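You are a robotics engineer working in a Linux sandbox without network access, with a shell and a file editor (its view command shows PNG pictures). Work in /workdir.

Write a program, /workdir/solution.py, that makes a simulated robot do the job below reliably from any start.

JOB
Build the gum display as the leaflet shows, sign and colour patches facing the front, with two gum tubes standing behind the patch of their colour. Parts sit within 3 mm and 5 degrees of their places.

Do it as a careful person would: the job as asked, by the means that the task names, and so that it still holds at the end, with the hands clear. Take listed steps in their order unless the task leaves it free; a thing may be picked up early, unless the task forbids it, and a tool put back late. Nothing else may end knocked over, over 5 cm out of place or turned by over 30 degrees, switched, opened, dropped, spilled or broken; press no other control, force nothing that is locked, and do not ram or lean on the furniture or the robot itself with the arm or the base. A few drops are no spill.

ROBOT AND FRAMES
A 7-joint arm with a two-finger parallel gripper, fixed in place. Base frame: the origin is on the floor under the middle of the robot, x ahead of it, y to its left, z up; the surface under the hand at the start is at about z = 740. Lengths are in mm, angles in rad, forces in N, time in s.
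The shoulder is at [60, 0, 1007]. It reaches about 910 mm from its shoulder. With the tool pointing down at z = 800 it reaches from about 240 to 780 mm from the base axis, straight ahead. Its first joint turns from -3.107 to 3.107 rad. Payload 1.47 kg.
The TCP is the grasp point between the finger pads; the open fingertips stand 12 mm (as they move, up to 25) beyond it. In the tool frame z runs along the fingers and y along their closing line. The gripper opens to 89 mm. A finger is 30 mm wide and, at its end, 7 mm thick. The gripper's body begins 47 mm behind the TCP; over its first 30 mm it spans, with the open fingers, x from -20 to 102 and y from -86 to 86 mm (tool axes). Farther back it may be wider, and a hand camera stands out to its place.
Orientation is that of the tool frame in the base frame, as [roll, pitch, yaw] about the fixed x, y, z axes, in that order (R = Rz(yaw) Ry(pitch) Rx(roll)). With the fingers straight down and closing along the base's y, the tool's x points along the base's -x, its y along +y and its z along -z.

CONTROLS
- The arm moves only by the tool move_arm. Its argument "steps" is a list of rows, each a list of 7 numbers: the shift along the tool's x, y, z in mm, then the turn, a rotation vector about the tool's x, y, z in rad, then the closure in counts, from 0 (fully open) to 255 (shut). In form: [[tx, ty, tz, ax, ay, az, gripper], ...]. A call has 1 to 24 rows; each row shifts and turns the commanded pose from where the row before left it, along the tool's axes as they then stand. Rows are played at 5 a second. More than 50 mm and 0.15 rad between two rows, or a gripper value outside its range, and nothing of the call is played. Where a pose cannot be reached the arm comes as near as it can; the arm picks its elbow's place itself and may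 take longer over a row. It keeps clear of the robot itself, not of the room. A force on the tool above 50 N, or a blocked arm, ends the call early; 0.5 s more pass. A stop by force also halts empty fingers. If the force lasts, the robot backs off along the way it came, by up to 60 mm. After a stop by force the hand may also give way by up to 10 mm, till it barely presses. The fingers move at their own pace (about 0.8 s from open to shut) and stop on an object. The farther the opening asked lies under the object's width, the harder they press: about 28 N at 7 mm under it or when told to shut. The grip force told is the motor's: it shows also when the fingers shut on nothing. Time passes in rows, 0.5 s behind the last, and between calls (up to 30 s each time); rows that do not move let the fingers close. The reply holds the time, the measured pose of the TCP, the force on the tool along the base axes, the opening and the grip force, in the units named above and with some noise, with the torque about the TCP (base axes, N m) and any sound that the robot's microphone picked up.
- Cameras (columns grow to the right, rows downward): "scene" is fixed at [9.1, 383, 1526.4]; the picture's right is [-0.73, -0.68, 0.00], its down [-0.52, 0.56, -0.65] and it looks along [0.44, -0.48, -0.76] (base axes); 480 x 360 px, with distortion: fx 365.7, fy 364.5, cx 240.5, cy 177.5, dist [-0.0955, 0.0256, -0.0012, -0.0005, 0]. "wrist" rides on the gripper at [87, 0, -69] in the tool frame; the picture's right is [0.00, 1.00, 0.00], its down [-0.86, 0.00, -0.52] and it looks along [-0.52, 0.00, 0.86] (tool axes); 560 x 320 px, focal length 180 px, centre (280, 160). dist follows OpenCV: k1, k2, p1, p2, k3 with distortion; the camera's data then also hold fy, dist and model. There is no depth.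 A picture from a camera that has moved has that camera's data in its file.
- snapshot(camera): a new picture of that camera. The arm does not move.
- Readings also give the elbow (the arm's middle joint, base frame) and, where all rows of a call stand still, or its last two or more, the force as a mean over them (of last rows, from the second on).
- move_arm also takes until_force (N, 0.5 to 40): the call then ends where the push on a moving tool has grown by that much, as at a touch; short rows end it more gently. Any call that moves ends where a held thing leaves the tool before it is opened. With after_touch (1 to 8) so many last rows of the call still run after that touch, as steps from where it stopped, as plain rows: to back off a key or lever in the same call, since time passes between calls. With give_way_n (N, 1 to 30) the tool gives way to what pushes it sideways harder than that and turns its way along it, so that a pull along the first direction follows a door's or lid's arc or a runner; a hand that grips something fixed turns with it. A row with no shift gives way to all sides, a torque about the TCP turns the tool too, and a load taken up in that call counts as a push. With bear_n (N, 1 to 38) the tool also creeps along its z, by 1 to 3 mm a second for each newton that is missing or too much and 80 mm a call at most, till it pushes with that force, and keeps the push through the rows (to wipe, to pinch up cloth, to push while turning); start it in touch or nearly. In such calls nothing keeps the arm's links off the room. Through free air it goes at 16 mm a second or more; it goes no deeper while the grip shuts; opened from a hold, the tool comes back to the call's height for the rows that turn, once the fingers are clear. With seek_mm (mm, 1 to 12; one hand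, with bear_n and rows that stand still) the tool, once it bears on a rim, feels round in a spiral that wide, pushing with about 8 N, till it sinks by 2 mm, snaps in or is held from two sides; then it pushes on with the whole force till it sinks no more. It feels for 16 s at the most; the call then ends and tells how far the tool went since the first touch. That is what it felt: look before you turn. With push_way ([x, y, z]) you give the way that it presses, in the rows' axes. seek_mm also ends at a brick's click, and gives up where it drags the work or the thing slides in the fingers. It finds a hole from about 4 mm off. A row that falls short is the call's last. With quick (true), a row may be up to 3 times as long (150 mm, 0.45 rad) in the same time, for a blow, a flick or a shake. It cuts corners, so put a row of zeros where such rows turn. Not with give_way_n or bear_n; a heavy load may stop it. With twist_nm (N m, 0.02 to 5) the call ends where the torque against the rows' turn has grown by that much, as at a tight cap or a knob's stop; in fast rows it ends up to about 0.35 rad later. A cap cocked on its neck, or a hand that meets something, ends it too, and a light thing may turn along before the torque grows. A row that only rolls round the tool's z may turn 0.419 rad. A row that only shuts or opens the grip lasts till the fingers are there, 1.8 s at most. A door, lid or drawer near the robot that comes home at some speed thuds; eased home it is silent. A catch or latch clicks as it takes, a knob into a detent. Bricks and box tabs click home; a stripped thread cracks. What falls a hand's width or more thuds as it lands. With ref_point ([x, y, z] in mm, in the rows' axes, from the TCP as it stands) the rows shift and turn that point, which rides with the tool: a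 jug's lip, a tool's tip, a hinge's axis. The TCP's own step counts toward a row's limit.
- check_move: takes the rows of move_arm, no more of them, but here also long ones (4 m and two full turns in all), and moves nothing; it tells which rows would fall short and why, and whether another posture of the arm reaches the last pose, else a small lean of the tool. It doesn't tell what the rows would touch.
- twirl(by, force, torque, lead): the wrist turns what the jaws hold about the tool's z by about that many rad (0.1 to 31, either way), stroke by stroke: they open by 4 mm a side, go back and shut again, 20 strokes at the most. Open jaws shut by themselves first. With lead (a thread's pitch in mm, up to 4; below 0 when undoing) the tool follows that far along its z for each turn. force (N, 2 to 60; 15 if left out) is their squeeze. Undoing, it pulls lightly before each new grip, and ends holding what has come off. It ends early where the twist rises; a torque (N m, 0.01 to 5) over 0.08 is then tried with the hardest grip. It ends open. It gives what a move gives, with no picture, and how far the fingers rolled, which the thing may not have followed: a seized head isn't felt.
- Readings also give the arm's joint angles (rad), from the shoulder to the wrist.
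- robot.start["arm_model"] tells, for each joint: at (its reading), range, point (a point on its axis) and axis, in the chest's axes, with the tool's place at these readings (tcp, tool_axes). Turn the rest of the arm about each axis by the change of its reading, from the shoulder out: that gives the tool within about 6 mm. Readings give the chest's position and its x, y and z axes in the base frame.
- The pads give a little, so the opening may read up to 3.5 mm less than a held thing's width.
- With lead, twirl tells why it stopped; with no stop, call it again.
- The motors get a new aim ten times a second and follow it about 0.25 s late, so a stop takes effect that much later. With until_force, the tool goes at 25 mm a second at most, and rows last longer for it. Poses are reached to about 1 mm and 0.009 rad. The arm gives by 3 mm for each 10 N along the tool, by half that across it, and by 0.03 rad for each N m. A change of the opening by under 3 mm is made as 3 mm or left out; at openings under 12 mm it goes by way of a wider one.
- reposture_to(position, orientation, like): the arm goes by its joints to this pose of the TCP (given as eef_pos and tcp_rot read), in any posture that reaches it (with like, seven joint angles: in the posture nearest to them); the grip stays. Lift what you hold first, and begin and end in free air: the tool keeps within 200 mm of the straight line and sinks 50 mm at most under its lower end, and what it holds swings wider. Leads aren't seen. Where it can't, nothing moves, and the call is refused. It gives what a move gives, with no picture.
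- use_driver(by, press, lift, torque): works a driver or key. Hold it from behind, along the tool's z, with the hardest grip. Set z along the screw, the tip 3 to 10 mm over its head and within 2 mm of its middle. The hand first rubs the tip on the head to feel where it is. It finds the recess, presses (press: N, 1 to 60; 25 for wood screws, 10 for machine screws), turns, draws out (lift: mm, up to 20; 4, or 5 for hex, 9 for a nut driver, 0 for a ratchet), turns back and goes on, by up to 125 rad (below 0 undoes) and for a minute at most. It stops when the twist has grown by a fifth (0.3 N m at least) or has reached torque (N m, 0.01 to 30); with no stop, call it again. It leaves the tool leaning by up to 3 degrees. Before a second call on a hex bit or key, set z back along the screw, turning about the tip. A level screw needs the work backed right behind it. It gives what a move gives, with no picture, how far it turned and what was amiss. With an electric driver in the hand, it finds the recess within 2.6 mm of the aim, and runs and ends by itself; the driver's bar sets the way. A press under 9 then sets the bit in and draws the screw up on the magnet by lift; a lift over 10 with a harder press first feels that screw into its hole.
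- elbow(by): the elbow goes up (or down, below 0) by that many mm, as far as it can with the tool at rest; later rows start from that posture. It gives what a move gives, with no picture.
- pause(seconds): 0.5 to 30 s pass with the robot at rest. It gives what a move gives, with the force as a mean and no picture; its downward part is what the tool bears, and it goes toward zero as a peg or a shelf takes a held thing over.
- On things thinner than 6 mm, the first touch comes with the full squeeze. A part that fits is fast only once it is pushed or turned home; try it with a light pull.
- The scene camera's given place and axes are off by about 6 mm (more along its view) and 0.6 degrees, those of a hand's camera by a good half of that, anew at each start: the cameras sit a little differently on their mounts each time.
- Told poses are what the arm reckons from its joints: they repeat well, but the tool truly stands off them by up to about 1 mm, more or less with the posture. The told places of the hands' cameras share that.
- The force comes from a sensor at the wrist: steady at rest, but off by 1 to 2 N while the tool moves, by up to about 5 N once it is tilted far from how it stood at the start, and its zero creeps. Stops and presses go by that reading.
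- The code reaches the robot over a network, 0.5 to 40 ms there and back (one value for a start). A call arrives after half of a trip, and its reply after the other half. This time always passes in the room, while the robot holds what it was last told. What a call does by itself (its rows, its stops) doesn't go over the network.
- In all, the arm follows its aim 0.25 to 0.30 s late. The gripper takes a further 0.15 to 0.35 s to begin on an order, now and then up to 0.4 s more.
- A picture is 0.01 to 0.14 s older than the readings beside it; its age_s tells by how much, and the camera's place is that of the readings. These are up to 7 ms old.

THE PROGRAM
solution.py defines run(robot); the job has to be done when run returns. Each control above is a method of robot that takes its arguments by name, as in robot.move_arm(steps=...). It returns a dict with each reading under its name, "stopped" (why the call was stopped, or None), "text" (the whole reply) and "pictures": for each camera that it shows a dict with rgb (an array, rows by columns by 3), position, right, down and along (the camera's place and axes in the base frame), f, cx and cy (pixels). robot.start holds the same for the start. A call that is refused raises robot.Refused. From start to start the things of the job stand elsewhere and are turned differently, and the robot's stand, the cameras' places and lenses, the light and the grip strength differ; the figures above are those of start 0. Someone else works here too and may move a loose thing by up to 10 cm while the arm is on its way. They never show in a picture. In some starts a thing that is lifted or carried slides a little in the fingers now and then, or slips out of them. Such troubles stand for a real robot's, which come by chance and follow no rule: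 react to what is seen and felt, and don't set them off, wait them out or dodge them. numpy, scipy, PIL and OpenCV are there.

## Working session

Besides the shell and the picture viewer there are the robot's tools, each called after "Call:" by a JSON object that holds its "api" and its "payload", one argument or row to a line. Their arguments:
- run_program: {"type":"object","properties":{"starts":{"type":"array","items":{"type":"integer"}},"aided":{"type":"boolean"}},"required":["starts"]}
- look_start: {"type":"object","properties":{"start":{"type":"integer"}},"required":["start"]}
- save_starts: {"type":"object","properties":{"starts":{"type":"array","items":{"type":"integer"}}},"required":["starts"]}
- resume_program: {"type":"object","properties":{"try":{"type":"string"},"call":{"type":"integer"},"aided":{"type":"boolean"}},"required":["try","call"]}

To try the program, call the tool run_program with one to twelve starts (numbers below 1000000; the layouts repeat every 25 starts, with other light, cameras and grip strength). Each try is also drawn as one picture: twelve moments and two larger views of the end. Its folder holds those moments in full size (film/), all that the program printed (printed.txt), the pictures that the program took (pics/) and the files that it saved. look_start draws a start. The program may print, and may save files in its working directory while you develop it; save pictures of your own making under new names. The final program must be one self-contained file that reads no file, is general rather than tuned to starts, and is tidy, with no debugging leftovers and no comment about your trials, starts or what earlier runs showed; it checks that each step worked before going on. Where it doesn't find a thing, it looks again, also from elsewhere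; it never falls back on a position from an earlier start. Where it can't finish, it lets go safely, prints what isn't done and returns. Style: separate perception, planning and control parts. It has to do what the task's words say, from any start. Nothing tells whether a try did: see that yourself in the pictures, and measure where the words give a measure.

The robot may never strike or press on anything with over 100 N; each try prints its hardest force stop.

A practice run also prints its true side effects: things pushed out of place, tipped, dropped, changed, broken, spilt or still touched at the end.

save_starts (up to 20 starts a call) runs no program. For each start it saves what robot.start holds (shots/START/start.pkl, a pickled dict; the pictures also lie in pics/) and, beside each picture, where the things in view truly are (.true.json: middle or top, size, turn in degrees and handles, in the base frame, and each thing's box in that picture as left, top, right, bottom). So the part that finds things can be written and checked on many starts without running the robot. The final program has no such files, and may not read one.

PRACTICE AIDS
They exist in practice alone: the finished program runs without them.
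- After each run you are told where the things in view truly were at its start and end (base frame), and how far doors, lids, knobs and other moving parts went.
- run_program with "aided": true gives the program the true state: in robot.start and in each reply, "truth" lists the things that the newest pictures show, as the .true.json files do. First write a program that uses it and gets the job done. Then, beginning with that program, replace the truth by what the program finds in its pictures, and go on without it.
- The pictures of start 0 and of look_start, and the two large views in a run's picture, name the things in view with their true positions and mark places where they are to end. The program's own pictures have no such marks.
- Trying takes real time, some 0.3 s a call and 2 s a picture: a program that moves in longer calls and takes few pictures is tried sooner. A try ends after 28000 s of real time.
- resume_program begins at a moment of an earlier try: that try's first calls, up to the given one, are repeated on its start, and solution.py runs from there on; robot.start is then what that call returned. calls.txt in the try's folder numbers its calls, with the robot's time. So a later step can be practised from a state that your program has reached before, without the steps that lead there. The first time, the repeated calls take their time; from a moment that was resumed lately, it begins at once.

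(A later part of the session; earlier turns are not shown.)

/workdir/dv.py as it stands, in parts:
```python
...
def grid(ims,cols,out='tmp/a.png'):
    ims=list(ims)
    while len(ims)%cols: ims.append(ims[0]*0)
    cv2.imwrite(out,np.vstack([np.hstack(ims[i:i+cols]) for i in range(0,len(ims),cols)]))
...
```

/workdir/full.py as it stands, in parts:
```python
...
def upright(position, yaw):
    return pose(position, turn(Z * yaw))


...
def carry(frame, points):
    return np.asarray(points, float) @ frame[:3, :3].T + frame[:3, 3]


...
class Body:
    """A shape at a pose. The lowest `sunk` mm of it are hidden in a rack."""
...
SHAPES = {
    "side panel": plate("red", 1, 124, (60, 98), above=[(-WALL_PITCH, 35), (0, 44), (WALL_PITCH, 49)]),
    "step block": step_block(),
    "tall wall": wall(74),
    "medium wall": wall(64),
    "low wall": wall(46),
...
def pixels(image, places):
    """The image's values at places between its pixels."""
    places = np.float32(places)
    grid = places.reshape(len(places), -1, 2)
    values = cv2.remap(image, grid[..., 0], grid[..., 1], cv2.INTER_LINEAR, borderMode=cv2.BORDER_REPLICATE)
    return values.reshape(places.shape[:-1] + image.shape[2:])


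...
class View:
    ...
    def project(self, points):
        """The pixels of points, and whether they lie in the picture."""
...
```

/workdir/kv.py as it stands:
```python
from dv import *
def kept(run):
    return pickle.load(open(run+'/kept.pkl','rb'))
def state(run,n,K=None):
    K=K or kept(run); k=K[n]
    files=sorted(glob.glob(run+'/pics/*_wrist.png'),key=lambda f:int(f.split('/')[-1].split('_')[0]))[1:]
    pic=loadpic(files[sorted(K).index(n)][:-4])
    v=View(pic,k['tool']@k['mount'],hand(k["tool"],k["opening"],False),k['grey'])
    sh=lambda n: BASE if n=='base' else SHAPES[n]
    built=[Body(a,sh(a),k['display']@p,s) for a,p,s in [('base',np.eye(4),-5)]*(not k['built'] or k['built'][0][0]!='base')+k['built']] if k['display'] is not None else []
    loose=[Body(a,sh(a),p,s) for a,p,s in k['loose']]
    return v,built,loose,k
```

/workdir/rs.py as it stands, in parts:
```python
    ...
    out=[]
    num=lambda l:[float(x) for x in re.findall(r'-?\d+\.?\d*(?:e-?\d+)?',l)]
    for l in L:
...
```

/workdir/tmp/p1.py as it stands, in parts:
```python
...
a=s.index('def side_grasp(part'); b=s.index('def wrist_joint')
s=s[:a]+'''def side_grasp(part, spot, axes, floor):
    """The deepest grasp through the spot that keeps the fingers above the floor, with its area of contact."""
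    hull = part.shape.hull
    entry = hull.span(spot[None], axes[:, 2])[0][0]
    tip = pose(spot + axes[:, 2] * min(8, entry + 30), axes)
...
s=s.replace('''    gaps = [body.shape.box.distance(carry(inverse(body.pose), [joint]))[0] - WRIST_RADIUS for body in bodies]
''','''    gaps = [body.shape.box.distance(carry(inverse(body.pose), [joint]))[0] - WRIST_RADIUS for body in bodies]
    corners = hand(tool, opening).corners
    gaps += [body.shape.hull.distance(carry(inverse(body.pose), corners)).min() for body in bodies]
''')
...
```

View /workdir/tmp/a.png

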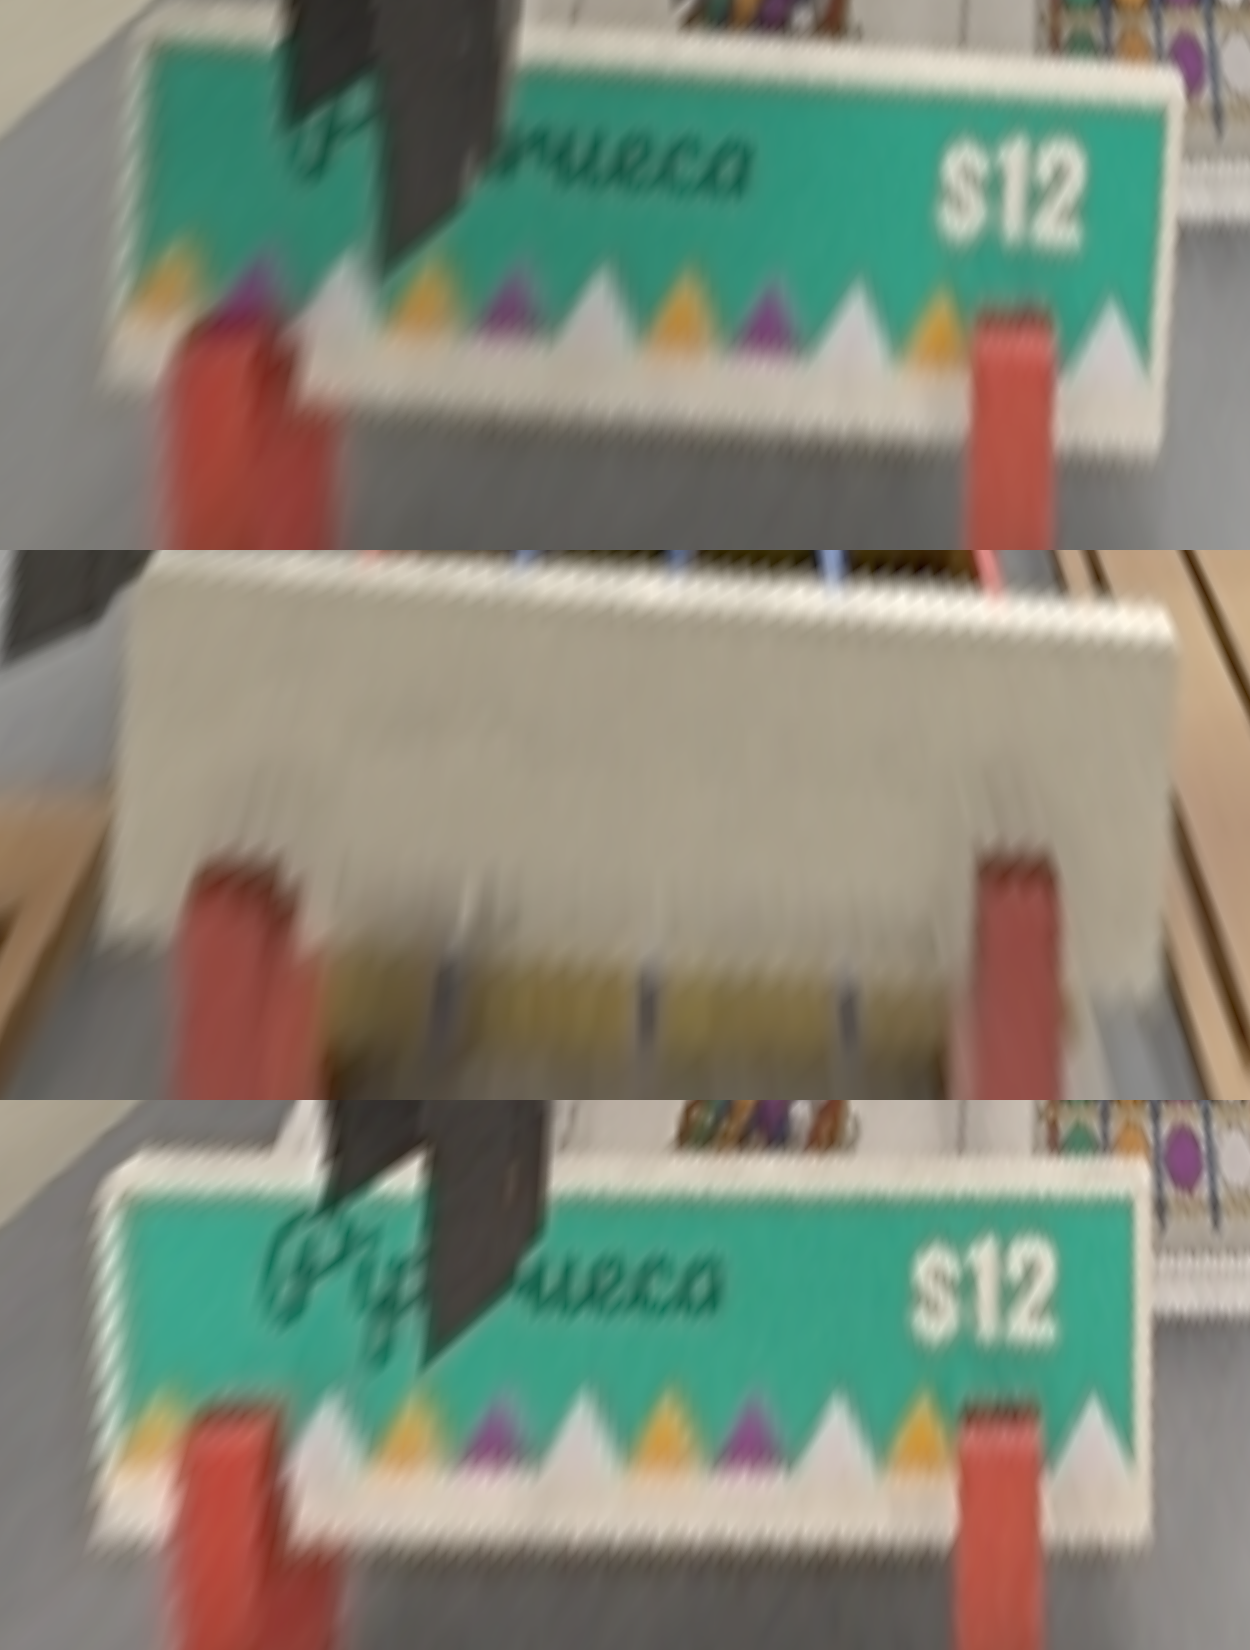

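```bash
cd /workdir && export OMP_NUM_THREADS=1; python3 - <<'E'
from kv import *
import cv2
run='runs/036_start15'; K=kept(run)
ns=[n for n in K if 520<=n<=640]; print(ns)
for n in ns:
    for x in K[n]['truth']:
        if x['name']=='header sign': print(n,x['centre'],x['yaw'],x['tilt'],x['foot_top_z'],x['size'])
ims=[]
for n in [n for n in ns if n>=590][:6]:
    v,b,l,k=state(run,n,K)
    im=np.uint8(255*(v.rgb[::-1,::-1,::-1]/255)**.7); ims.append(cv2.resize(im[:,100:460],None,fx=1.8,fy=1.8,interpolation=cv2.INTER_CUBIC))
grid(ims,3)
E
```

```text
[526, 529, 532, 535, 541, 550, 553, 556, 559, 563, 569, 573, 579, 591, 594, 597, 600, 604, 608, 611, 614, 618, 622, 626, 629, 633, 636, 639]
526 [312.0, 316.0, 789.0] -45.0 0 [753.0, 825.0] [210.0, 3.0, 72.0]
529 [312.0, 316.0, 789.0] -45.0 0 [753.0, 825.0] [210.0, 3.0, 72.0]
532 [312.0, 316.0, 789.0] -45.0 0 [753.0, 825.0] [210.0, 3.0, 72.0]
535 [312.0, 316.0, 789.0] -45.0 0 [753.0, 825.0] [210.0, 3.0, 72.0]
541 [312.0, 316.0, 789.0] -45.0 0 [753.0, 825.0] [210.0, 3.0, 72.0]
550 [312.0, 316.0, 789.0] -45.0 0 [753.0, 825.0] [210.0, 3.0, 72.0]
553 [312.0, 316.0, 789.0] -45.0 0 [753.0, 825.0] [210.0, 3.0, 72.0]
556 [312.0, 316.0, 789.0] -45.0 0 [753.0, 825.0] [210.0, 3.0, 72.0]
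559 [312.0, 316.0, 789.0] -45.0 0 [753.0, 825.0] [210.0, 3.0, 72.0]
563 [312.0, 316.0, 789.0] -45.0 0 [753.0, 825.0] [210.0, 3.0, 72.0]
569 [312.0, 316.0, 789.0] -45.0 0 [753.0, 825.0] [210.0, 3.0, 72.0]
573 [312.0, 316.0, 789.0] -45.0 0 [753.0, 825.0] [210.0, 3.0, 72.0]
579 [299.0, 328.0, 881.0] -165.0 90 [776.0, 986.0] [210.0, 3.0, 72.0]
591 [305.0, 334.0, 858.0] -135.0 90 [753.0, 963.0] [210.0, 3.0, 72.0]
594 [305.0, 334.0, 858.0] -135.0 90 [753.0, 963.0] [210.0, 3.0, 72.0]
597 [305.0, 334.0, 858.0] -135.0 90 [753.0, 963.0] [210.0, 3.0, 72.0]
600 [305.0, 334.0, 858.0] -135.0 90 [753.0, 963.0] [210.0, 3.0, 72.0]
604 [305.0, 334.0, 858.0] -135.0 90 [753.0, 963.0] [210.0, 3.0, 72.0]
608 [305.0, 334.0, 858.0] -135.0 90 [753.0, 963.0] [210.0, 3.0, 72.0]
611 [305.0, 334.0, 858.0] -135.0 90 [753.0, 963.0] [210.0, 3.0, 72.0]
614 [305.0, 334.0, 858.0] -135.0 90 [753.0, 963.0] [210.0, 3.0, 72.0]
618 [305.0, 334.0, 858.0] -135.0 90 [753.0, 963.0] [210.0, 3.0, 72.0]
622 [305.0, 334.0, 858.0] -135.0 90 [753.0, 963.0] [210.0, 3.0, 72.0]
626 [305.0, 334.0, 858.0] -135.0 90 [753.0, 963.0] [210.0, 3.0, 72.0]
629 [305.0, 334.0, 858.0] -135.0 90 [753.0, 963.0] [210.0, 3.0, 72.0]
633 [305.0, 334.0, 858.0] -135.0 90 [753.0, 963.0] [210.0, 3.0, 72.0]
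636 [305.0, 334.0, 858.0] -135.0 90 [753.0, 963.0] [210.0, 3.0, 72.0]
639 [305.0, 334.0, 858.0] -135.0 90 [753.0, 963.0] [210.0, 3.0, 72.0]
```

View /workdir/tmp/a.png

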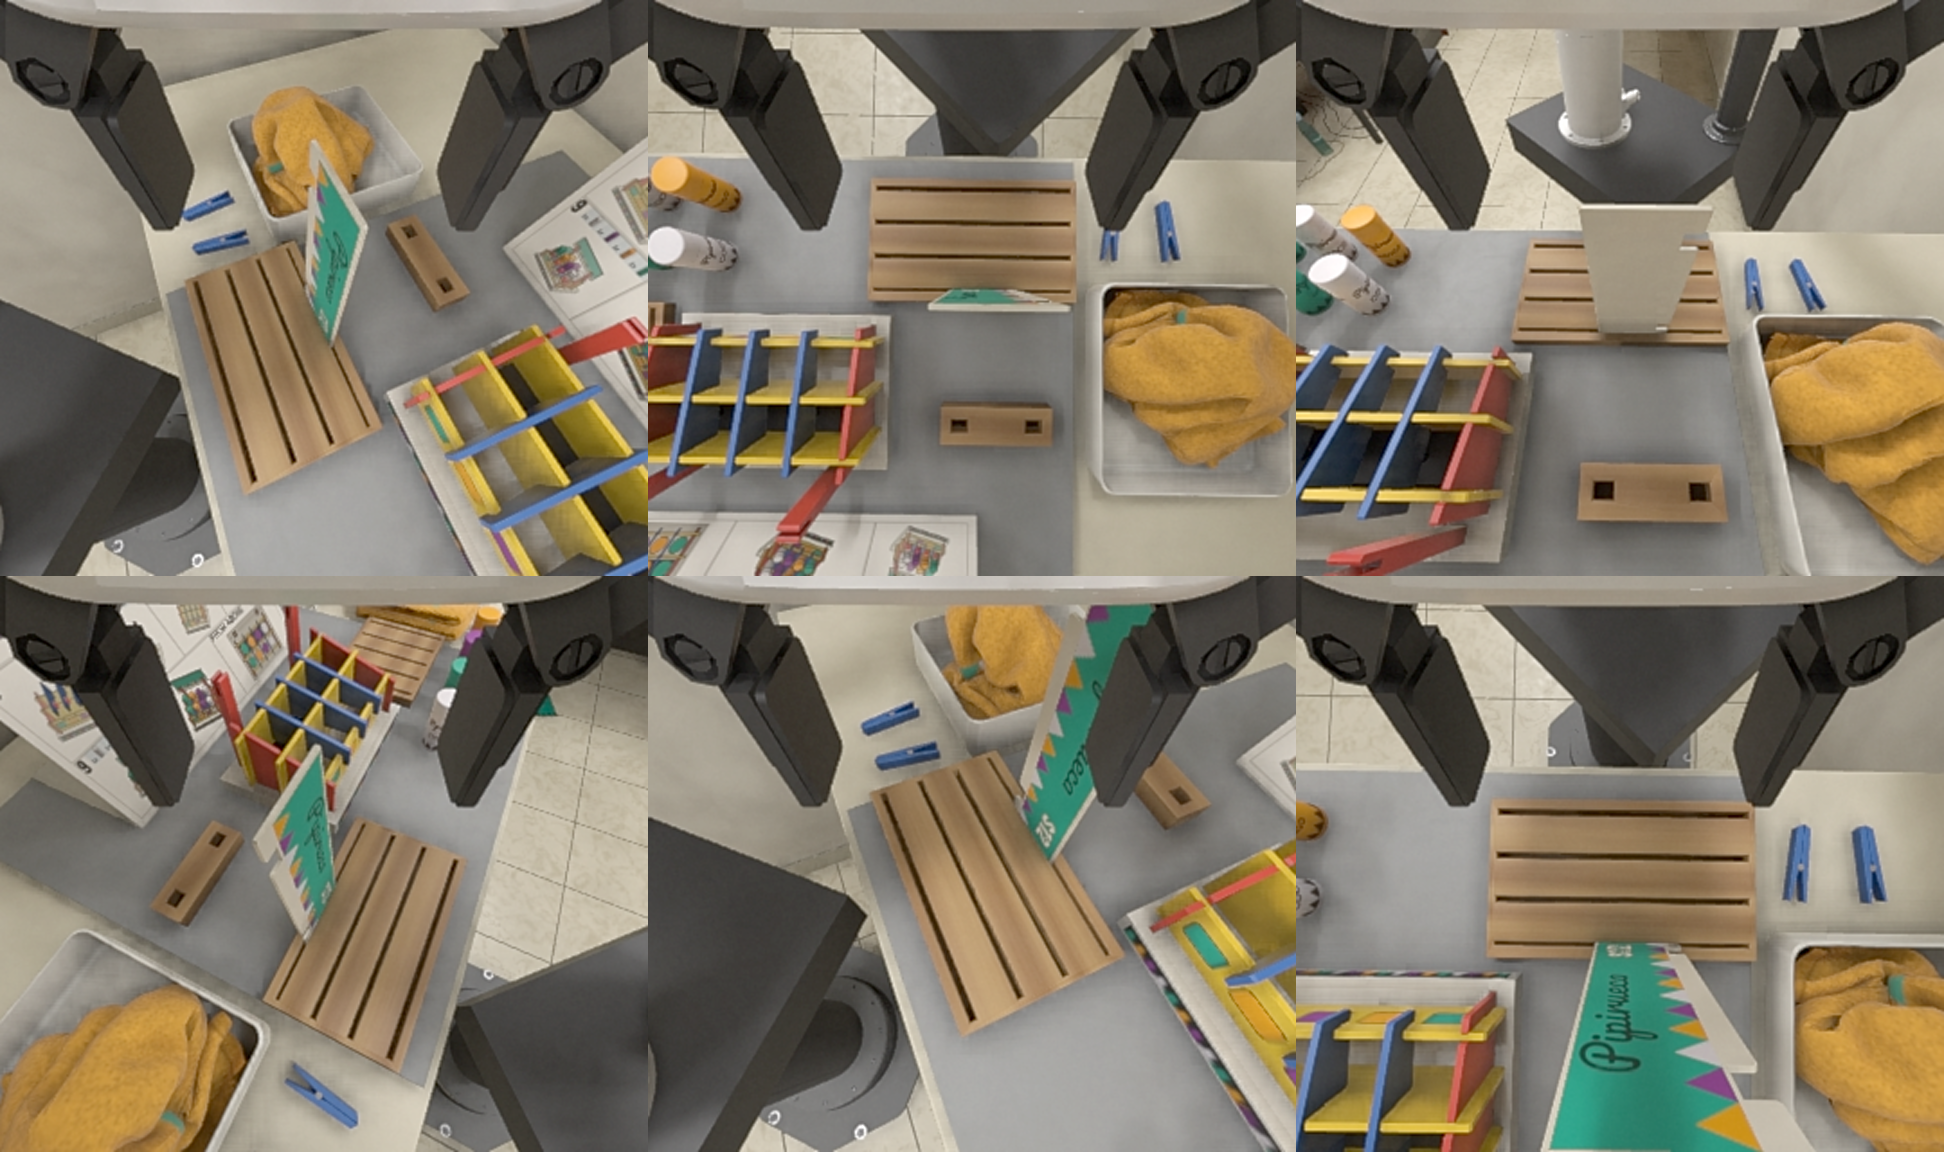

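```bash
cd /workdir && export OMP_NUM_THREADS=1; python3 - <<'E'
from kv import *
import cv2
run='runs/036_start15'; K=kept(run)
ims=[]
for n,x in ((597,1.5),(600,-1.5),(608,-1.5),(604,-1.5)):
    v,b,l,k=state(run,n,K)
    F=upright((305,334,753),np.radians(45))
    ys=np.arange(50,-50,-.2); zs=np.arange(220,-5,-.25)
    Y_,Z_=np.meshgrid(ys,zs)
    P=carry(F,np.dstack([np.full(Y_.shape,x),Y_,Z_]))
    im=np.uint8(255*(np.clip(pixels(v.rgb,v.project(P)[0])[:,:,::-1],0,255)/255)**.7).copy()
    for z in range(0,220,10): cv2.line(im,(0,int((220-z)*4)),(30,int((220-z)*4)),(0,0,255)); cv2.putText(im,str(z),(32,int((220-z)*4)+4),0,.4,(0,0,255))
    for y in range(-40,41,10): cv2.line(im,(int((50-y)*5),0),(int((50-y)*5),20),(0,0,255))
    ims.append(im)
cv2.imwrite('tmp/a.png',np.hstack(ims))
import glob
for r in sorted(glob.glob('runs/02[5-9]_*')+glob.glob('runs/03*')):
    try: K=kept(r)
    except: continue
    out=[]
    for n in sorted(K):
        k=K[n]
        if k['held'] and k['truth']:
            b=Body(k['held'][0],SHAPES[k['held'][0]],k['tool']@k['held'][1])
            c=[x for x in k['truth'] if x['name']==b.name and np.linalg.norm(x['centre']-b.centre)<30]
            if c and b.stands and (c[0]['tilt']>0 or b.kind=='sign'): out.append('%s@%d:%d'%(b.kind,n,c[0]['tilt']))
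    print(r[5:],*out)
E
```

```text
025_start16
025_start6 sign@358:0
026_start0
026_start6
027_start0
027_start6
028_start16 panel@73:1 panel@108:1 wall@193:4 sign@424:0 tube@642:1
028_start23 divider@225:5 post@295:1 sign@340:0
028_start3 post@438:1 sign@469:0
028_start4 panel@99:1 panel@102:1 sign@402:0 tube@431:1
030_start18 post@367:2 post@403:1 sign@455:0 tube@509:1 tube@512:1 tube@515:1
030_start19 panel@114:1 panel@117:1 divider@436:1 sign@563:0 sign@572:4 sign@579:5 tube@641:1 tube@644:1
030_start3 panel@103:6 panel@106:7 panel@182:1 panel@185:1 panel@194:1 panel@230:1 panel@241:7 panel@244:7 panel@282:1 post@565:1 sign@592:0 tube@646:1 tube@649:1 tube@652:1
030_start7 panel@103:1 panel@106:1 panel@111:1 post@344:1 sign@369:0 tube@422:1 tube@425:1 tube@537:1
031_start19
033_start3 panel@98:2 panel@101:2
034_start3
035_start0 tube@148:1 tube@188:1 tube@224:1
035_start6 post@245:1
036_start11 post@308:1 sign@369:0 tube@397:1 tube@424:1 tube@499:1
036_start12 wall@192:3 sign@364:0 tube@519:1
036_start13 wall@223:4 post@326:1 sign@351:0 tube@478:1 tube@507:1
036_start14 panel@111:1 panel@114:1 divider@312:4 divider@316:4 sign@412:0 tube@460:1 tube@561:1
036_start15 post@330:1 post@351:1 sign@380:2 sign@429:0 sign@466:5 sign@510:0
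036_start8 panel@75:1 panel@78:1 panel@132:1 panel@187:7 panel@194:7 panel@211:7 panel@218:8 panel@240:7 panel@247:8 panel@302:7 panel@309:8 panel@312:8 panel@331:8 panel@338:8 panel@360:7 panel@367:8 panel@370:8 panel@388:6
```

View /workdir/tmp/a.png

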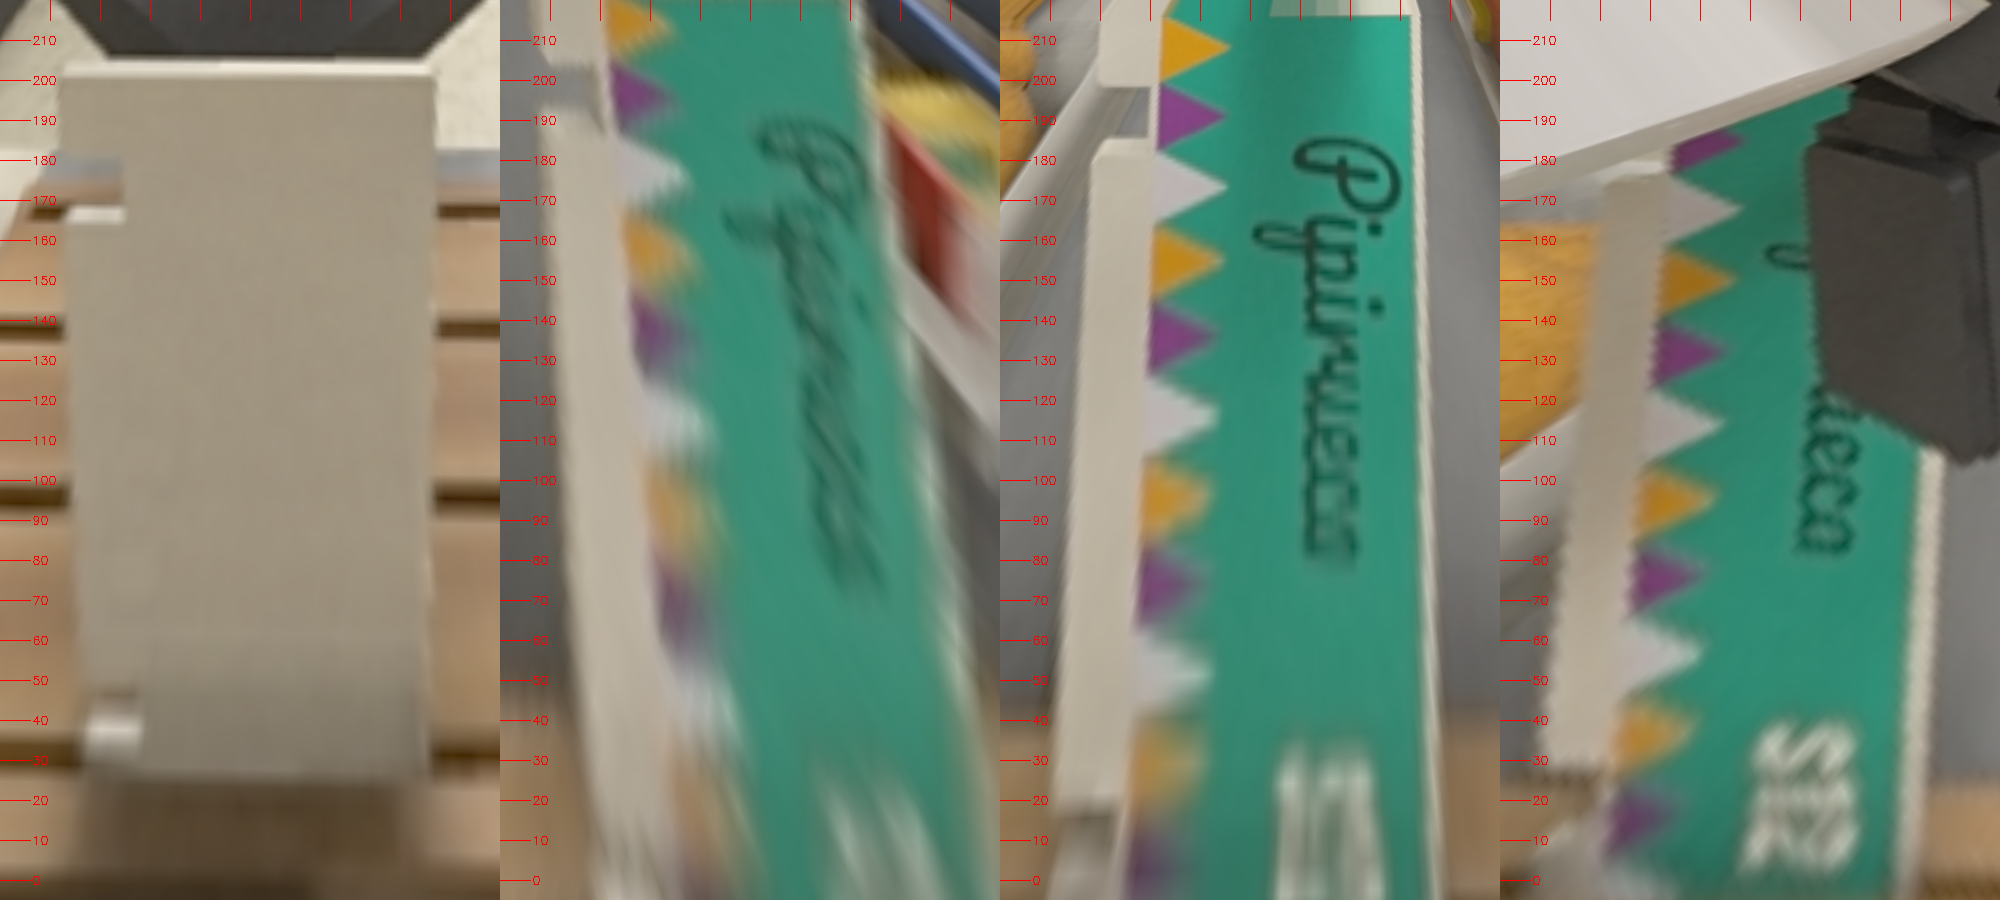

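```bash
cd /workdir && awk '/===== header sign/{n++} n>=1' runs/036_start15/log.txt | awk '/snap 526/{p=1} /snap 563/{p=0} p' | grep -v guess | cut -c1-150; grep -h "closed 2\.\|closed 3\." runs/03[06]*/log.txt; awk '/snap 591/{p=1} p' runs/036_start15/log.txt | grep -E "found|stopped|TEXT|SETBACK|fallen" | cut -c1-260 | head -60
```

```text
   snap 526
   snap 529
   snap 532
   snap 535
    fallen [312.36 316.52 786.85] [-0.    0.01  1.  ] 0.92 193 206
    fallen [289.35 350.35 781.76] [ 0.06 -0.31  0.95] 0.31 93 182
    fallen [392.12 254.05 789.4 ] [-0.24 -0.18  0.96] 0.25 76 212
    fallen [351.36 165.61 776.2 ] [-0.17  0.42  0.89] 0.08 23 272
    fallen [393.34 211.47 751.95] [0.55 0.82 0.12] 0.13 23 130
    fallen [401.   202.32 762.42] [ 0.64  0.75 -0.17] 0.1 26 236
    fallen [405.54 171.72 783.56] [-0.23 -0.05  0.97] 0.13 31 242
    fallen [430.46 212.75 783.73] [-0.01 -0.02  1.  ] 0.13 48 327
    fallen [350.26 285.84 805.69] [-0.03 -0.25  0.97] 0.25 115 309
    fallen [286.03 345.25 777.77] [-0.66  0.66  0.36] 0.37 89 223
    fallen [414.85 211.32 779.32] [-0.12 -0.05  0.99] 0.13 43 326
    fallen [312.37 316.52 786.58] [-0.    0.01  1.  ] 0.92 194 207
    fallen [312.29 316.95 799.75] [0.01 0.01 1.  ] 0.75 202 267
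    fallen [312.15 316.67 799.65] [0.01 0.01 1.  ] 0.75 203 267
    fallen [304.12 308.28 848.22] [-0.06 -0.05  1.  ] 0.66 382 526
    rise -14.02
    tilt 4.32 382 267
found header sign [-109.29  198.68   42.12   -0.16   -4.32    0.04] [304.12 308.28 848.22]
unwound [0.927, -0.321, 0.058, 2.042, 0.019, 1.419, 0.105] None
grasp 539 [ 0.   -0.   66.49] width 3.0 from [ 0.06  0.05 -1.  ] to [-0. -0. -1.] [0. 0. 1.] 
   snap 541
   see header sign [-0.01 -0.86  0.   -0.3   0.04  6.11] 0.51 146 215 [0.33 0.68 0.68]
   at grasp [ 0.73 -0.04 -0.07  0.97  3.97 -3.53]
   closed 0.0 23.0 [-0.8, -0.1, -0.1]
   opened 13.0 12.7 [ 0.62 -0.19  0.29  2.53  0.06  0.72  1.63]
SETBACK the fingers did not close on it
   snap 550
   snap 553
   snap 556
   snap 559
    fallen [304.99 308.01 855.03] [-0.07 -0.07  0.99] 0.44 256 379
    fallen [116.62 407.5  793.67] [0.01 0.02 1.  ] 0.25 42 148
    fallen [358.1  155.86 780.77] [-0.18  0.12  0.98] 0.1 24 207
    fallen [405.78 151.52 785.74] [ 0.   -0.11  0.99] 0.05 19 260
    fallen [404.49 168.52 783.12] [0.32 0.02 0.95] 0.05 11 190
    fallen [350.9  165.75 783.81] [-0.07 -0.04  1.  ] 0.1 25 203
    fallen [367.3  147.73 789.68] [ 0.01 -0.28  0.96] 0.07 33 275
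    fallen [382.8  167.07 784.29] [-0.02 -0.03  1.  ] 0.05 11 220
    fallen [315.45 320.25 797.45] [ 0.29 -0.54  0.79] 0.59 64 94
    fallen [354.29 141.55 784.58] [0.06 0.16 0.99] 0.1 19 188
    fallen [338.28 124.19 785.24] [-0.11 -0.11  0.99] 0.11 28 239
    fallen [315.83 318.75 786.22] [-0.04  0.02  1.  ] 0.62 12 18
    fallen [315.39 317.98 797.43] [-0.11 -0.17  0.98] 0.69 36 45
    fallen [312.41 316.62 803.42] [-0.04 -0.03  1.  ] 0.82 96 114
    fallen [229.61 246.47 807.97] [0.18 0.11 0.98] 0.62 86 110
    rise 2.78
    tilt 2.99 96 100
found header sign [-98.47 198.73  -2.79   0.    -0.    -0.07] [313.72 317.82 803.42]
   closed 2.8 24.7 [-1.5, 0.3, -0.8]
   closed 2.9 24.7 [-0.7, -0.3, 0.5]
   closed 3.3 17.6 [-0.4, -0.3, 0.3]
   closed 2.7 20.7 [-0.3, 0.1, 0.5]
   closed 2.7 22.8 [-0.3, -0.4, 0.1]
   closed 2.8 24.8 [0.5, -0.6, -0.1]
   closed 2.9 25.1 [-0.9, -1.2, 0.0]
   closed 3.2 24.4 [-0.3, -0.2, 0.0]
   closed 2.9 24.7 [-0.6, -0.2, -0.3]
   closed 2.9 24.9 [-0.6, 0.2, -0.4]
   closed 2.9 24.7 [-1.0, -0.1, 0.0]
   closed 2.9 24.8 [-0.7, 0.2, -0.2]
   closed 2.9 25.1 [-0.5, 0.4, 0.2]
    fallen [308.35 320.45 847.32] [-0.68  0.73  0.01] 0.4 97 220
    fallen [403.14 165.53 776.87] [ 0.19 -0.2   0.96] 0.05 14 209
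    fallen [356.77 151.58 786.28] [ 0.07 -0.03  1.  ] 0.09 25 259
    fallen [364.1  154.43 779.85] [-0.11  0.19  0.98] 0.09 13 132
    fallen [358.27 125.6  777.36] [-0.09 -0.26  0.96] 0.14 33 183
    fallen [354.73 157.23 751.56] [ 0.12 -0.99 -0.1 ] 0.08 16 153
    fallen [346.19 148.62 786.08] [-0.01 -0.    1.  ] 0.09 24 227
    fallen [363.81 161.39 782.52] [-0.14  0.25  0.96] 0.07 14 206
    fallen [325.29 124.6  783.52] [ 0.05 -0.15  0.99] 0.09 18 207
    fallen [348.39 140.28 779.01] [-0.09  0.48  0.87] 0.08 13 178
    fallen [384.36 153.65 783.26] [-0.13  0.04  0.99] 0.07 19 219
    fallen [188.97 248.83 787.34] [-0.19 -0.    0.98] 0.18 19 89
    fallen [187.39 249.77 798.45] [ 0.09 -0.08  0.99] 0.24 57 160
    fallen [190.7  255.73 801.73] [-0.14 -0.07  0.99] 0.24 42 119
    fallen [210.05 254.22 830.25] [-0.12 -0.22  0.97] 0.35 155 261
    fallen [307.94 318.26 859.13] [-0.71  0.71  0.01] 0.25 100 396
    fallen [124.27 368.81 776.93] [0.39 0.02 0.92] 0.13 38 299
    fallen [410.41 159.77 784.49] [0.11 0.04 0.99] 0.07 28 352
    fallen [365.5  149.   782.52] [-0.1   0.32  0.94] 0.07 37 451
    fallen [153.54 393.16 779.67] [ 0.06 -0.36  0.93] 0.19 76 397
    fallen [ 91.7  387.21 789.99] [-0.99  0.03 -0.14] 0.18 51 175
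    fallen [154.33 404.58 786.7 ] [ 0.02 -0.23  0.97] 0.17 74 427
    fallen [420.62 145.1  779.92] [-0.21  0.08  0.98] 0.07 28 362
    fallen [ 93.55 408.14 781.24] [0.15 0.01 0.99] 0.07 20 276
    fallen [161.76 433.02 758.68] [-0.03  0.98  0.2 ] 0.23 95 400
    fallen [381.48 169.03 784.63] [-0.28  0.06  0.96] 0.06 21 329
    fallen [227.9  401.78 787.2 ] [0.02 0.04 1.  ] 0.24 164 437
    fallen [213.31 202.83 790.47] [0.11 0.07 0.99] 0.48 196 339
    fallen [202.53 214.16 794.89] [0.09 0.03 1.  ] 0.27 170 383
    fallen [209.83 216.53 832.51] [0.02 0.08 1.  ] 0.35 136 389
    fallen [308.47 321.14 857.15] [-0.71  0.71  0.01] 0.16 81 498
    fallen [557.81 430.24 786.63] [0.01 0.01 1.  ] 0.61 342 483
    fallen [575.8  450.53 772.01] [0.54 0.54 0.65] 0.5 191 377
    fallen [595.75 489.6  781.26] [0.02 0.01 1.  ] 0.28 83 289
    fallen [563.79 445.73 760.53] [0.99 0.04 0.12] 0.17 43 245
    fallen [594.8  513.4  780.12] [-0.01  0.03  1.  ] 0.25 67 242
    fallen [583.33 508.71 779.12] [-0.33  0.07  0.94] 0.2 52 256
    fallen [566.29 463.05 754.76] [1.   0.01 0.02] 0.16 39 231
    fallen [576.7  474.9  784.45] [-0.57 -0.06  0.82] 0.16 39 242
    fallen [577.75 453.52 766.44] [0.59 0.59 0.55] 0.62 211 333
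    fallen [569.42 487.19 777.05] [-0.16 -0.03  0.99] 0.22 67 309
    fallen [292.14 475.13 779.26] [-0.05 -0.02  1.  ] 0.41 143 348
    fallen [252.66 258.29 800.06] [ 0.07 -0.1   0.99] 0.33 150 320
    fallen [258.71 262.11 806.82] [-0.02 -0.07  1.  ] 0.3 149 403
    fallen [279.36 274.8  838.27] [0.01 0.02 1.  ] 0.36 186 447
    fallen [309.95 319.31 857.47] [-0.73  0.69  0.01] 0.18 14 81
    fallen [728.75 535.8  749.  ] [ 0.99 -0.03  0.13] 0.19 49 236
    fallen [688.12 556.22 784.55] [0.13 0.14 0.98] 0.3 81 220
    fallen [730.67 532.55 782.36] [0.02 0.12 0.99] 0.11 25 207
    fallen [649.94 443.22 779.85] [-0.02 -0.1   0.99] 0.19 65 346
    fallen [759.42 402.64 782.24] [ 0.08 -0.03  1.  ] 0.19 91 425
    fallen [715.46 540.34 784.05] [ 0.01 -0.02  1.  ] 0.12 32 253
    fallen [655.62 427.7  782.66] [-0.11 -0.42  0.9 ] 0.19 46 246
    fallen [651.31 485.93 786.62] [ 0.16 -0.02  0.99] 0.11 37 357
    fallen [731.94 327.69 755.66] [0.83 0.   0.56] 0.25 104 423
    fallen [737.66 326.21 772.33] [ 0.49 -0.    0.87] 0.22 58 269
    fallen [690.47 368.71 784.73] [0.01 0.02 1.  ] 0.28 206 469
    fallen [677.44 371.85 798.85] [ 0.01 -0.    1.  ] 0.39 339 532
    fallen [698.28 348.22 802.12] [ 0.02 -0.01  1.  ] 0.47 335 508
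    fallen [677.41 365.53 829.91] [0.01 0.03 1.  ] 0.28 244 602
```

```bash
cd /workdir && cat t_fa.py; cat dv.py | head -40; grep -c "fallen" runs/0[23]*/log.txt | grep -v ":0"
```

```text
from kv import *
def go(run,ns,name,show=True,use_former=False,K=None):
    K=K or kept(run); S=[state(run,n,K) for n in ns]; V=[s[0] for s in S]; _,b,l,k=S[-1]
    racks=[rack_under(Body('x',[s for n_,s in SHAPES.items() if n_.split()[-1]==n.split()[-1]][0],p)) for n,p in k.get('racks',[])]
    A=sum(np.eye(3)-np.outer(v.place[:3,2],v.place[:3,2]) for v in V); pt=np.linalg.solve(A,sum((np.eye(3)-np.outer(v.place[:3,2],v.place[:3,2]))@v.eye for v in V))
    pt[2]=k['display'][2,3]-22
    former=Body(name,SHAPES[name],k['stray'][1] if use_former else pose())
    t=time.time(); LOG.clear(); part=find_fallen(V,former,b+l+racks,pt)
    print(run,name,round(time.time()-t,1),'s')
    if show: print('\n'.join(x for x in LOG if 'guess' not in x or show>1))
    print(' ->',part and (part.centre,round(np.degrees(np.arccos(min(part.pose[2,2],1))),1)),[(x['centre'],x['tilt']) for x in k['truth'] if x['name']==name])
    return part,V,b+l+racks
if __name__=='__main__':
    go('runs/025_start16',[132,135,138,141],'step block')
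    go('runs/025_start6',[510,513,516,519],'white gum tube')
    go('runs/024_start16',[314,317,320,323],'lane divider',0)
    go('runs/024_start23',[255,258,261,264],'lane divider',0)
    go('runs/024_start23',[388,391,394,397],'sign post',0)
import json,glob,pickle,time
from full import *
np.set_printoptions(precision=2,suppress=True,linewidth=170)
def loadpic(path):
    c=json.load(open(path+'.json')); c['rgb']=cv2.imread(path+'.png')[:,:,::-1].copy(); return c
def draw(view,bodies,scenery=[],s=2,reach=1.5,flip=True):
    im=cv2.resize(np.uint8(255*(view.rgb[:,:,::-1]/255)**.8),None,fx=s,fy=s,interpolation=cv2.INTER_CUBIC)
    for t in trace_all([view],bodies,scenery,reach):
        m,ok=t.peaks(reach)
        for p,a,o,c in zip(t.places,m,ok,t.crowded):
            col=(255,0,255) if c else (0,255,0) if o and abs(a)<.7 else (0,255,255) if o else (255,255,0)
            cv2.circle(im,tuple(np.int32(((p+.5)*s-.5)*16)),12,col,-1,cv2.LINE_AA,4)
    return im[::-1,::-1].copy() if flip else im
def grid(ims,cols,out='tmp/a.png'):
    ims=list(ims)
    while len(ims)%cols: ims.append(ims[0]*0)
    cv2.imwrite(out,np.vstack([np.hstack(ims[i:i+cols]) for i in range(0,len(ims),cols)]))
def load_survey(d):
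    L,display,mount,S=pickle.load(open(d+'/survey.pkl','rb'))
    V=[View(dict(rgb=rgb,f=f,cx=280,cy=160),pl,hand(t,88.8)) for rgb,f,pl,t in L]
    ring=carry(display,[(x,y,-20) for x in (-95,-85,110,120) for y in range(-100,101,10)])
    g=np.median(np.vstack([pixels(v.rgb,p[i]) for v in V[:6] for p,i in [v.project(ring)] if i.any()]),axis=0)
    for v in V: v.grey=g
    return V,display,mount,g
runs/025_start16/log.txt:128
runs/025_start6/log.txt:240
runs/026_start0/log.txt:60
runs/026_start6/log.txt:75
runs/027_start0/log.txt:225
runs/027_start6/log.txt:225
runs/028_start16/log.txt:30
runs/028_start3/log.txt:60
runs/028_start4/log.txt:30
runs/030_start18/log.txt:45
runs/030_start19/log.txt:30
runs/030_start3/log.txt:60
runs/035_start0/log.txt:419
runs/035_start6/log.txt:315
runs/036_start14/log.txt:45
runs/036_start15/log.txt:240
runs/036_start8/log.txt:105
```

```bash
cd /workdir && export OMP_NUM_THREADS=1; cat > t_fb.py <<'E'
from kv import *
import re,sys
num=lambda l:[float(x) for x in re.findall(r'-?\d+\.?\d*(?:e-?\d+)?',l)]
def episodes():
    for r in sorted(glob.glob('runs/02[5-9]_*')+glob.glob('runs/03*')+glob.glob('runs/04*')):
        try: L=open(r+'/log.txt').read().split('\n'); K=kept(r)
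        except: continue
        snaps=[];cands=[];step=None
        for l in L+['end']:
            s=l.strip()
            if s.startswith('fallen'): cands.append(num(s)); continue
            if s.startswith('guess'): continue
            if cands:
                k=K[snaps[-1]]
                name=k['stray'][0] if k['stray'] else step
                T={}
                for n in snaps[-4:]:
                    for x in K[n]['truth'] or []:
                        if x['name']==name: T[tuple(x['centre'])]=x
                known=[Body(a,SHAPES[a],p).centre for a,p,s_ in k['loose']]+[Body(a,SHAPES[a],k['display']@p).centre for a,p,s_ in k['built'] if a!='base']
                T=[x for x in T.values() if all(np.linalg.norm(x['centre']-c)>8 for c in known)]
                if k['truth']: yield r,snaps[-4:],name,np.array(cands),T,known
                cands=[];snaps=[]
            if s.startswith('snap'): snaps.append(int(s.split()[1]))
            if s.startswith('====='): step=s[6:s.index('[')].strip()
if __name__=='__main__':
    for r,sn,name,C,T,known in episodes():
        C=np.array([c for c in C if all(np.linalg.norm(c[:3]-q)>10 for q in known)])
        ok=np.array([any(np.linalg.norm(c[:3]-x['centre'])<4.5 for x in T) for c in C])
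        good=C[ok]; bad=C[~ok&(C[:,6]>.5)&(C[:,7]>40)]
        if not len(good) and not len(bad): continue
        f=lambda A:' '.join('%.2f/%d/%d'%tuple(c[6:9]) for c in A[np.argsort(-A[:,6]**2*A[:,7])][:2])
        print(r[5:],sn[-1],name.split()[-1],'| good',f(good),'| bad',f(bad))
E
python3 t_fb.py
```

```text
026_start0 91 tube | good  | bad 0.96/263/271 0.93/257/271
026_start0 130 tube | good  | bad 0.88/206/228 0.88/203/225
026_start0 162 tube | good  | bad 0.92/208/225 0.90/207/225
026_start0 186 post | good 0.95/207/208 0.95/206/207 | bad 0.58/116/141
026_start6 84 tube | good  | bad 0.84/184/216 0.83/182/218
026_start6 141 tube | good  | bad 0.77/175/226 0.75/177/225
026_start6 177 tube | good  | bad 0.85/201/226 0.84/197/226
026_start6 212 tube | good  | bad 0.85/196/226 0.85/195/222
026_start6 239 post | good 0.91/147/149 0.90/131/132 | bad 0.64/134/180
027_start0 87 post | good 0.95/205/207 0.95/203/204 | bad 
027_start0 115 panel | good 0.99/296/298 | bad 
027_start0 143 wall | good 0.89/403/444 0.88/410/454 | bad 
027_start0 167 wall | good 0.92/514/553 0.92/511/550 | bad 
027_start0 192 wall | good 0.94/493/522 0.94/492/520 | bad 
027_start0 216 wall | good 0.91/484/528 0.90/484/531 | bad 
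027_start0 240 wall | good 0.92/492/529 0.92/490/528 | bad 
027_start0 264 wall | good 0.93/515/550 0.93/512/550 | bad 0.62/82/101
027_start0 288 wall | good 0.92/480/520 0.92/479/519 | bad 
027_start0 312 wall | good 0.93/491/520 0.93/489/519 | bad 0.52/90/123
027_start0 336 wall | good 0.97/538/552 0.97/535/550 | bad 0.56/80/104
027_start0 360 wall | good 0.94/486/517 0.94/486/516 | bad 
027_start0 386 wall | good 0.93/507/547 0.93/506/546 | bad 0.52/86/115
027_start0 412 wall | good 0.94/495/520 0.94/495/520 | bad 
027_start0 436 wall | good 0.86/459/523 0.86/454/517 | bad 
027_start6 88 post | good 0.92/170/171 0.88/169/171 | bad 
027_start6 118 panel | good 0.94/283/295 0.91/281/298 | bad 
027_start6 146 wall | good 0.84/363/423 0.82/369/439 | bad 
027_start6 170 wall | good 0.93/521/558 0.93/518/555 | bad 
027_start6 196 wall | good 0.94/519/552 0.93/523/557 | bad 
027_start6 220 wall | good 0.92/508/549 0.92/508/549 | bad 
027_start6 245 wall | good 0.92/511/554 0.92/511/554 | bad 
027_start6 271 wall | good 0.93/507/545 0.93/507/545 | bad 
027_start6 296 wall | good 0.94/521/553 0.94/520/552 | bad 
027_start6 320 wall | good 0.93/515/554 0.92/518/558 | bad 
027_start6 345 wall | good 0.93/509/545 0.93/507/544 | bad 
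027_start6 369 wall | good 0.94/530/564 0.94/528/561 | bad 
027_start6 393 wall | good 0.93/507/547 0.92/503/544 | bad 
027_start6 417 wall | good 0.93/514/553 0.93/513/552 | bad 
027_start6 441 wall | good 0.93/515/555 0.93/515/554 | bad 
028_start16 149 block | good 0.77/351/418 0.76/347/413 | bad 
028_start16 385 post | good 0.82/94/110 0.82/91/109 | bad 
028_start3 118 panel | good 0.93/215/223 0.92/217/226 | bad 0.63/156/248 0.63/142/211
028_start3 156 panel | good 0.93/203/210 0.93/202/209 | bad 0.60/191/239
028_start3 312 wall | good 0.86/276/296 0.83/277/297 | bad 0.58/271/335 0.60/214/348
028_start3 686 tube | good 0.82/226/271 0.81/229/280 | bad 
028_start4 148 block | good 0.92/400/415 0.92/399/414 | bad 0.53/233/430
028_start4 709 tube | good  | bad 0.85/194/222 0.85/194/223
030_start18 302 divider | good 0.93/190/190 0.88/190/191 | bad 0.58/150/173 0.61/130/150
030_start18 351 post | good 0.74/81/104 0.73/81/106 | bad 0.72/65/84 0.69/60/79
030_start18 390 post | good 0.74/68/87 0.71/66/85 | bad 0.74/67/87 0.72/65/85
030_start19 329 divider | good 0.86/45/45 0.86/43/43 | bad 0.65/67/84 0.71/47/50
030_start19 373 divider | good  | bad 0.80/54/57 0.67/54/64
030_start19 410 divider | good  | bad 0.82/50/50 0.69/55/61
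030_start19 456 divider | good 0.76/132/144 0.75/131/144 | bad 0.51/123/240
030_start3 129 panel | good 0.91/200/211 0.91/200/211 | bad 0.69/161/193 0.62/148/238
030_start3 169 panel | good 0.84/187/200 0.83/187/201 | bad 0.64/194/237
030_start3 267 panel | good 0.90/223/232 0.89/221/230 | bad 0.71/220/303 0.71/194/221
030_start3 305 panel | good 0.88/240/248 0.88/240/248 | bad 0.70/147/175 0.56/178/238
035_start0 89 post | good 0.94/204/210 0.94/201/206 | bad 0.52/178/206
035_start0 129 post | good 0.88/232/243 0.82/234/246 | bad 
035_start0 169 tube | good 0.90/206/226 0.89/201/223 | bad 
035_start0 206 tube | good 0.93/208/221 0.93/207/219 | bad 0.52/138/240
035_start0 245 tube | good 0.94/222/234 0.94/218/230 | bad 0.57/136/218
035_start0 287 tube | good 0.92/203/218 0.92/201/216 | bad 
035_start0 324 tube | good 0.88/207/230 0.89/201/225 | bad 
035_start0 362 tube | good 0.90/198/215 0.89/198/216 | bad 0.63/136/216 0.58/141/226
035_start0 404 tube | good 0.91/205/225 0.91/202/221 | bad 
035_start0 442 tube | good 0.88/189/214 0.86/192/216 | bad 
035_start0 484 tube | good 0.92/208/226 0.89/210/231 | bad 
035_start0 523 tube | good 0.95/209/217 0.94/210/220 | bad 
035_start0 561 tube | good 0.89/205/225 0.89/201/223 | bad 
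035_start0 627 panel | good 0.96/241/250 | bad 
035_start0 675 panel | good 0.98/242/245 0.97/242/247 | bad 
035_start0 702 panel | good 0.96/220/228 | bad 0.54/104/172
035_start0 730 wall | good 0.93/535/568 0.91/534/575 | bad 
035_start0 823 wall | good 0.91/510/545 | bad 
035_start0 847 wall | good  | bad 0.88/246/257 0.88/245/256
035_start0 937 wall | good  | bad 0.51/239/449
035_start0 1022 wall | good 0.93/344/366 0.91/288/306 | bad 0.70/164/229 0.52/164/222
035_start6 87 post | good 0.91/204/207 0.87/206/212 | bad 
035_start6 123 post | good 0.89/154/173 0.88/152/172 | bad 0.62/94/143 0.56/104/171
035_start6 156 post | good 0.90/156/172 0.90/156/173 | bad 0.62/103/158 0.56/103/170
035_start6 184 panel | good 0.95/189/197 | bad 
035_start6 214 panel | good  | bad 0.92/158/164 0.91/104/109
035_start6 227 panel | good  | bad 0.91/137/140 0.90/125/133
035_start6 264 post | good 0.84/116/137 0.84/116/137 | bad 0.70/91/127 0.68/83/116
035_start6 303 post | good 0.85/95/110 0.83/97/115 | bad 0.80/98/120 0.75/92/120
035_start6 333 wall | good 0.84/377/434 0.83/372/434 | bad 
035_start6 467 wall | good  | bad 0.83/259/288
035_start6 480 wall | good  | bad 0.83/297/317 0.83/297/317
035_start6 510 wall | good  | bad 0.59/277/341 0.51/171/286
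035_start6 561 wall | good 0.96/168/173 | bad 0.85/327/383 0.85/323/379
035_start6 603 wall | good  | bad 0.95/101/104 0.95/101/104
035_start6 616 wall | good  | bad 0.91/130/140 0.91/129/139
035_start6 664 wall | good 0.93/218/227 | bad 0.82/340/409 0.83/329/391
036_start14 215 wall | good 0.96/331/333 0.96/328/329 | bad 0.59/286/333 0.63/243/307
036_start14 637 tube | good  | bad 0.87/205/233 0.87/205/233
036_start14 662 tube | good  | bad 0.88/201/223 0.88/201/223
036_start15 412 sign | good 0.90/247/259 | bad 
036_start15 449 sign | good 0.91/190/200 0.90/189/199 | bad 0.65/370/524 0.80/209/260
036_start15 495 sign | good 0.94/256/267 | bad 0.55/127/231 0.56/65/105
036_start15 535 sign | good 0.92/194/207 0.92/193/206 | bad 0.66/382/526 0.75/203/267
036_start15 559 sign | good  | bad 0.82/96/114 0.62/86/110
036_start15 629 sign | good  | bad 0.61/342/483 0.62/211/333
036_start15 669 sign | good  | bad 0.65/228/319 0.52/148/275
036_start15 682 sign | good  | bad 0.53/66/116
036_start15 733 sign | good  | bad 0.61/254/412 0.63/220/350
036_start15 746 sign | good  | bad 0.59/307/453 0.60/293/424
036_start8 116 panel | good 0.87/193/214 0.86/191/215 | bad 0.57/166/228 0.56/135/239
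036_start8 157 panel | good 0.84/188/207 0.84/187/206 | bad 0.57/119/207
036_start8 269 panel | good 0.81/175/198 0.81/175/199 | bad 0.51/184/242 0.57/109/190
036_start8 404 panel | good 0.79/181/202 0.78/181/203 | bad 
036_start8 442 panel | good 0.85/179/203 0.85/178/203 | bad 0.61/128/206
036_start8 569 post | good 0.92/128/137 0.91/128/138 | bad 0.84/120/138 0.82/117/137
036_start8 600 post | good 0.69/96/116 0.66/96/115 | bad 0.78/111/135 0.56/74/120
```

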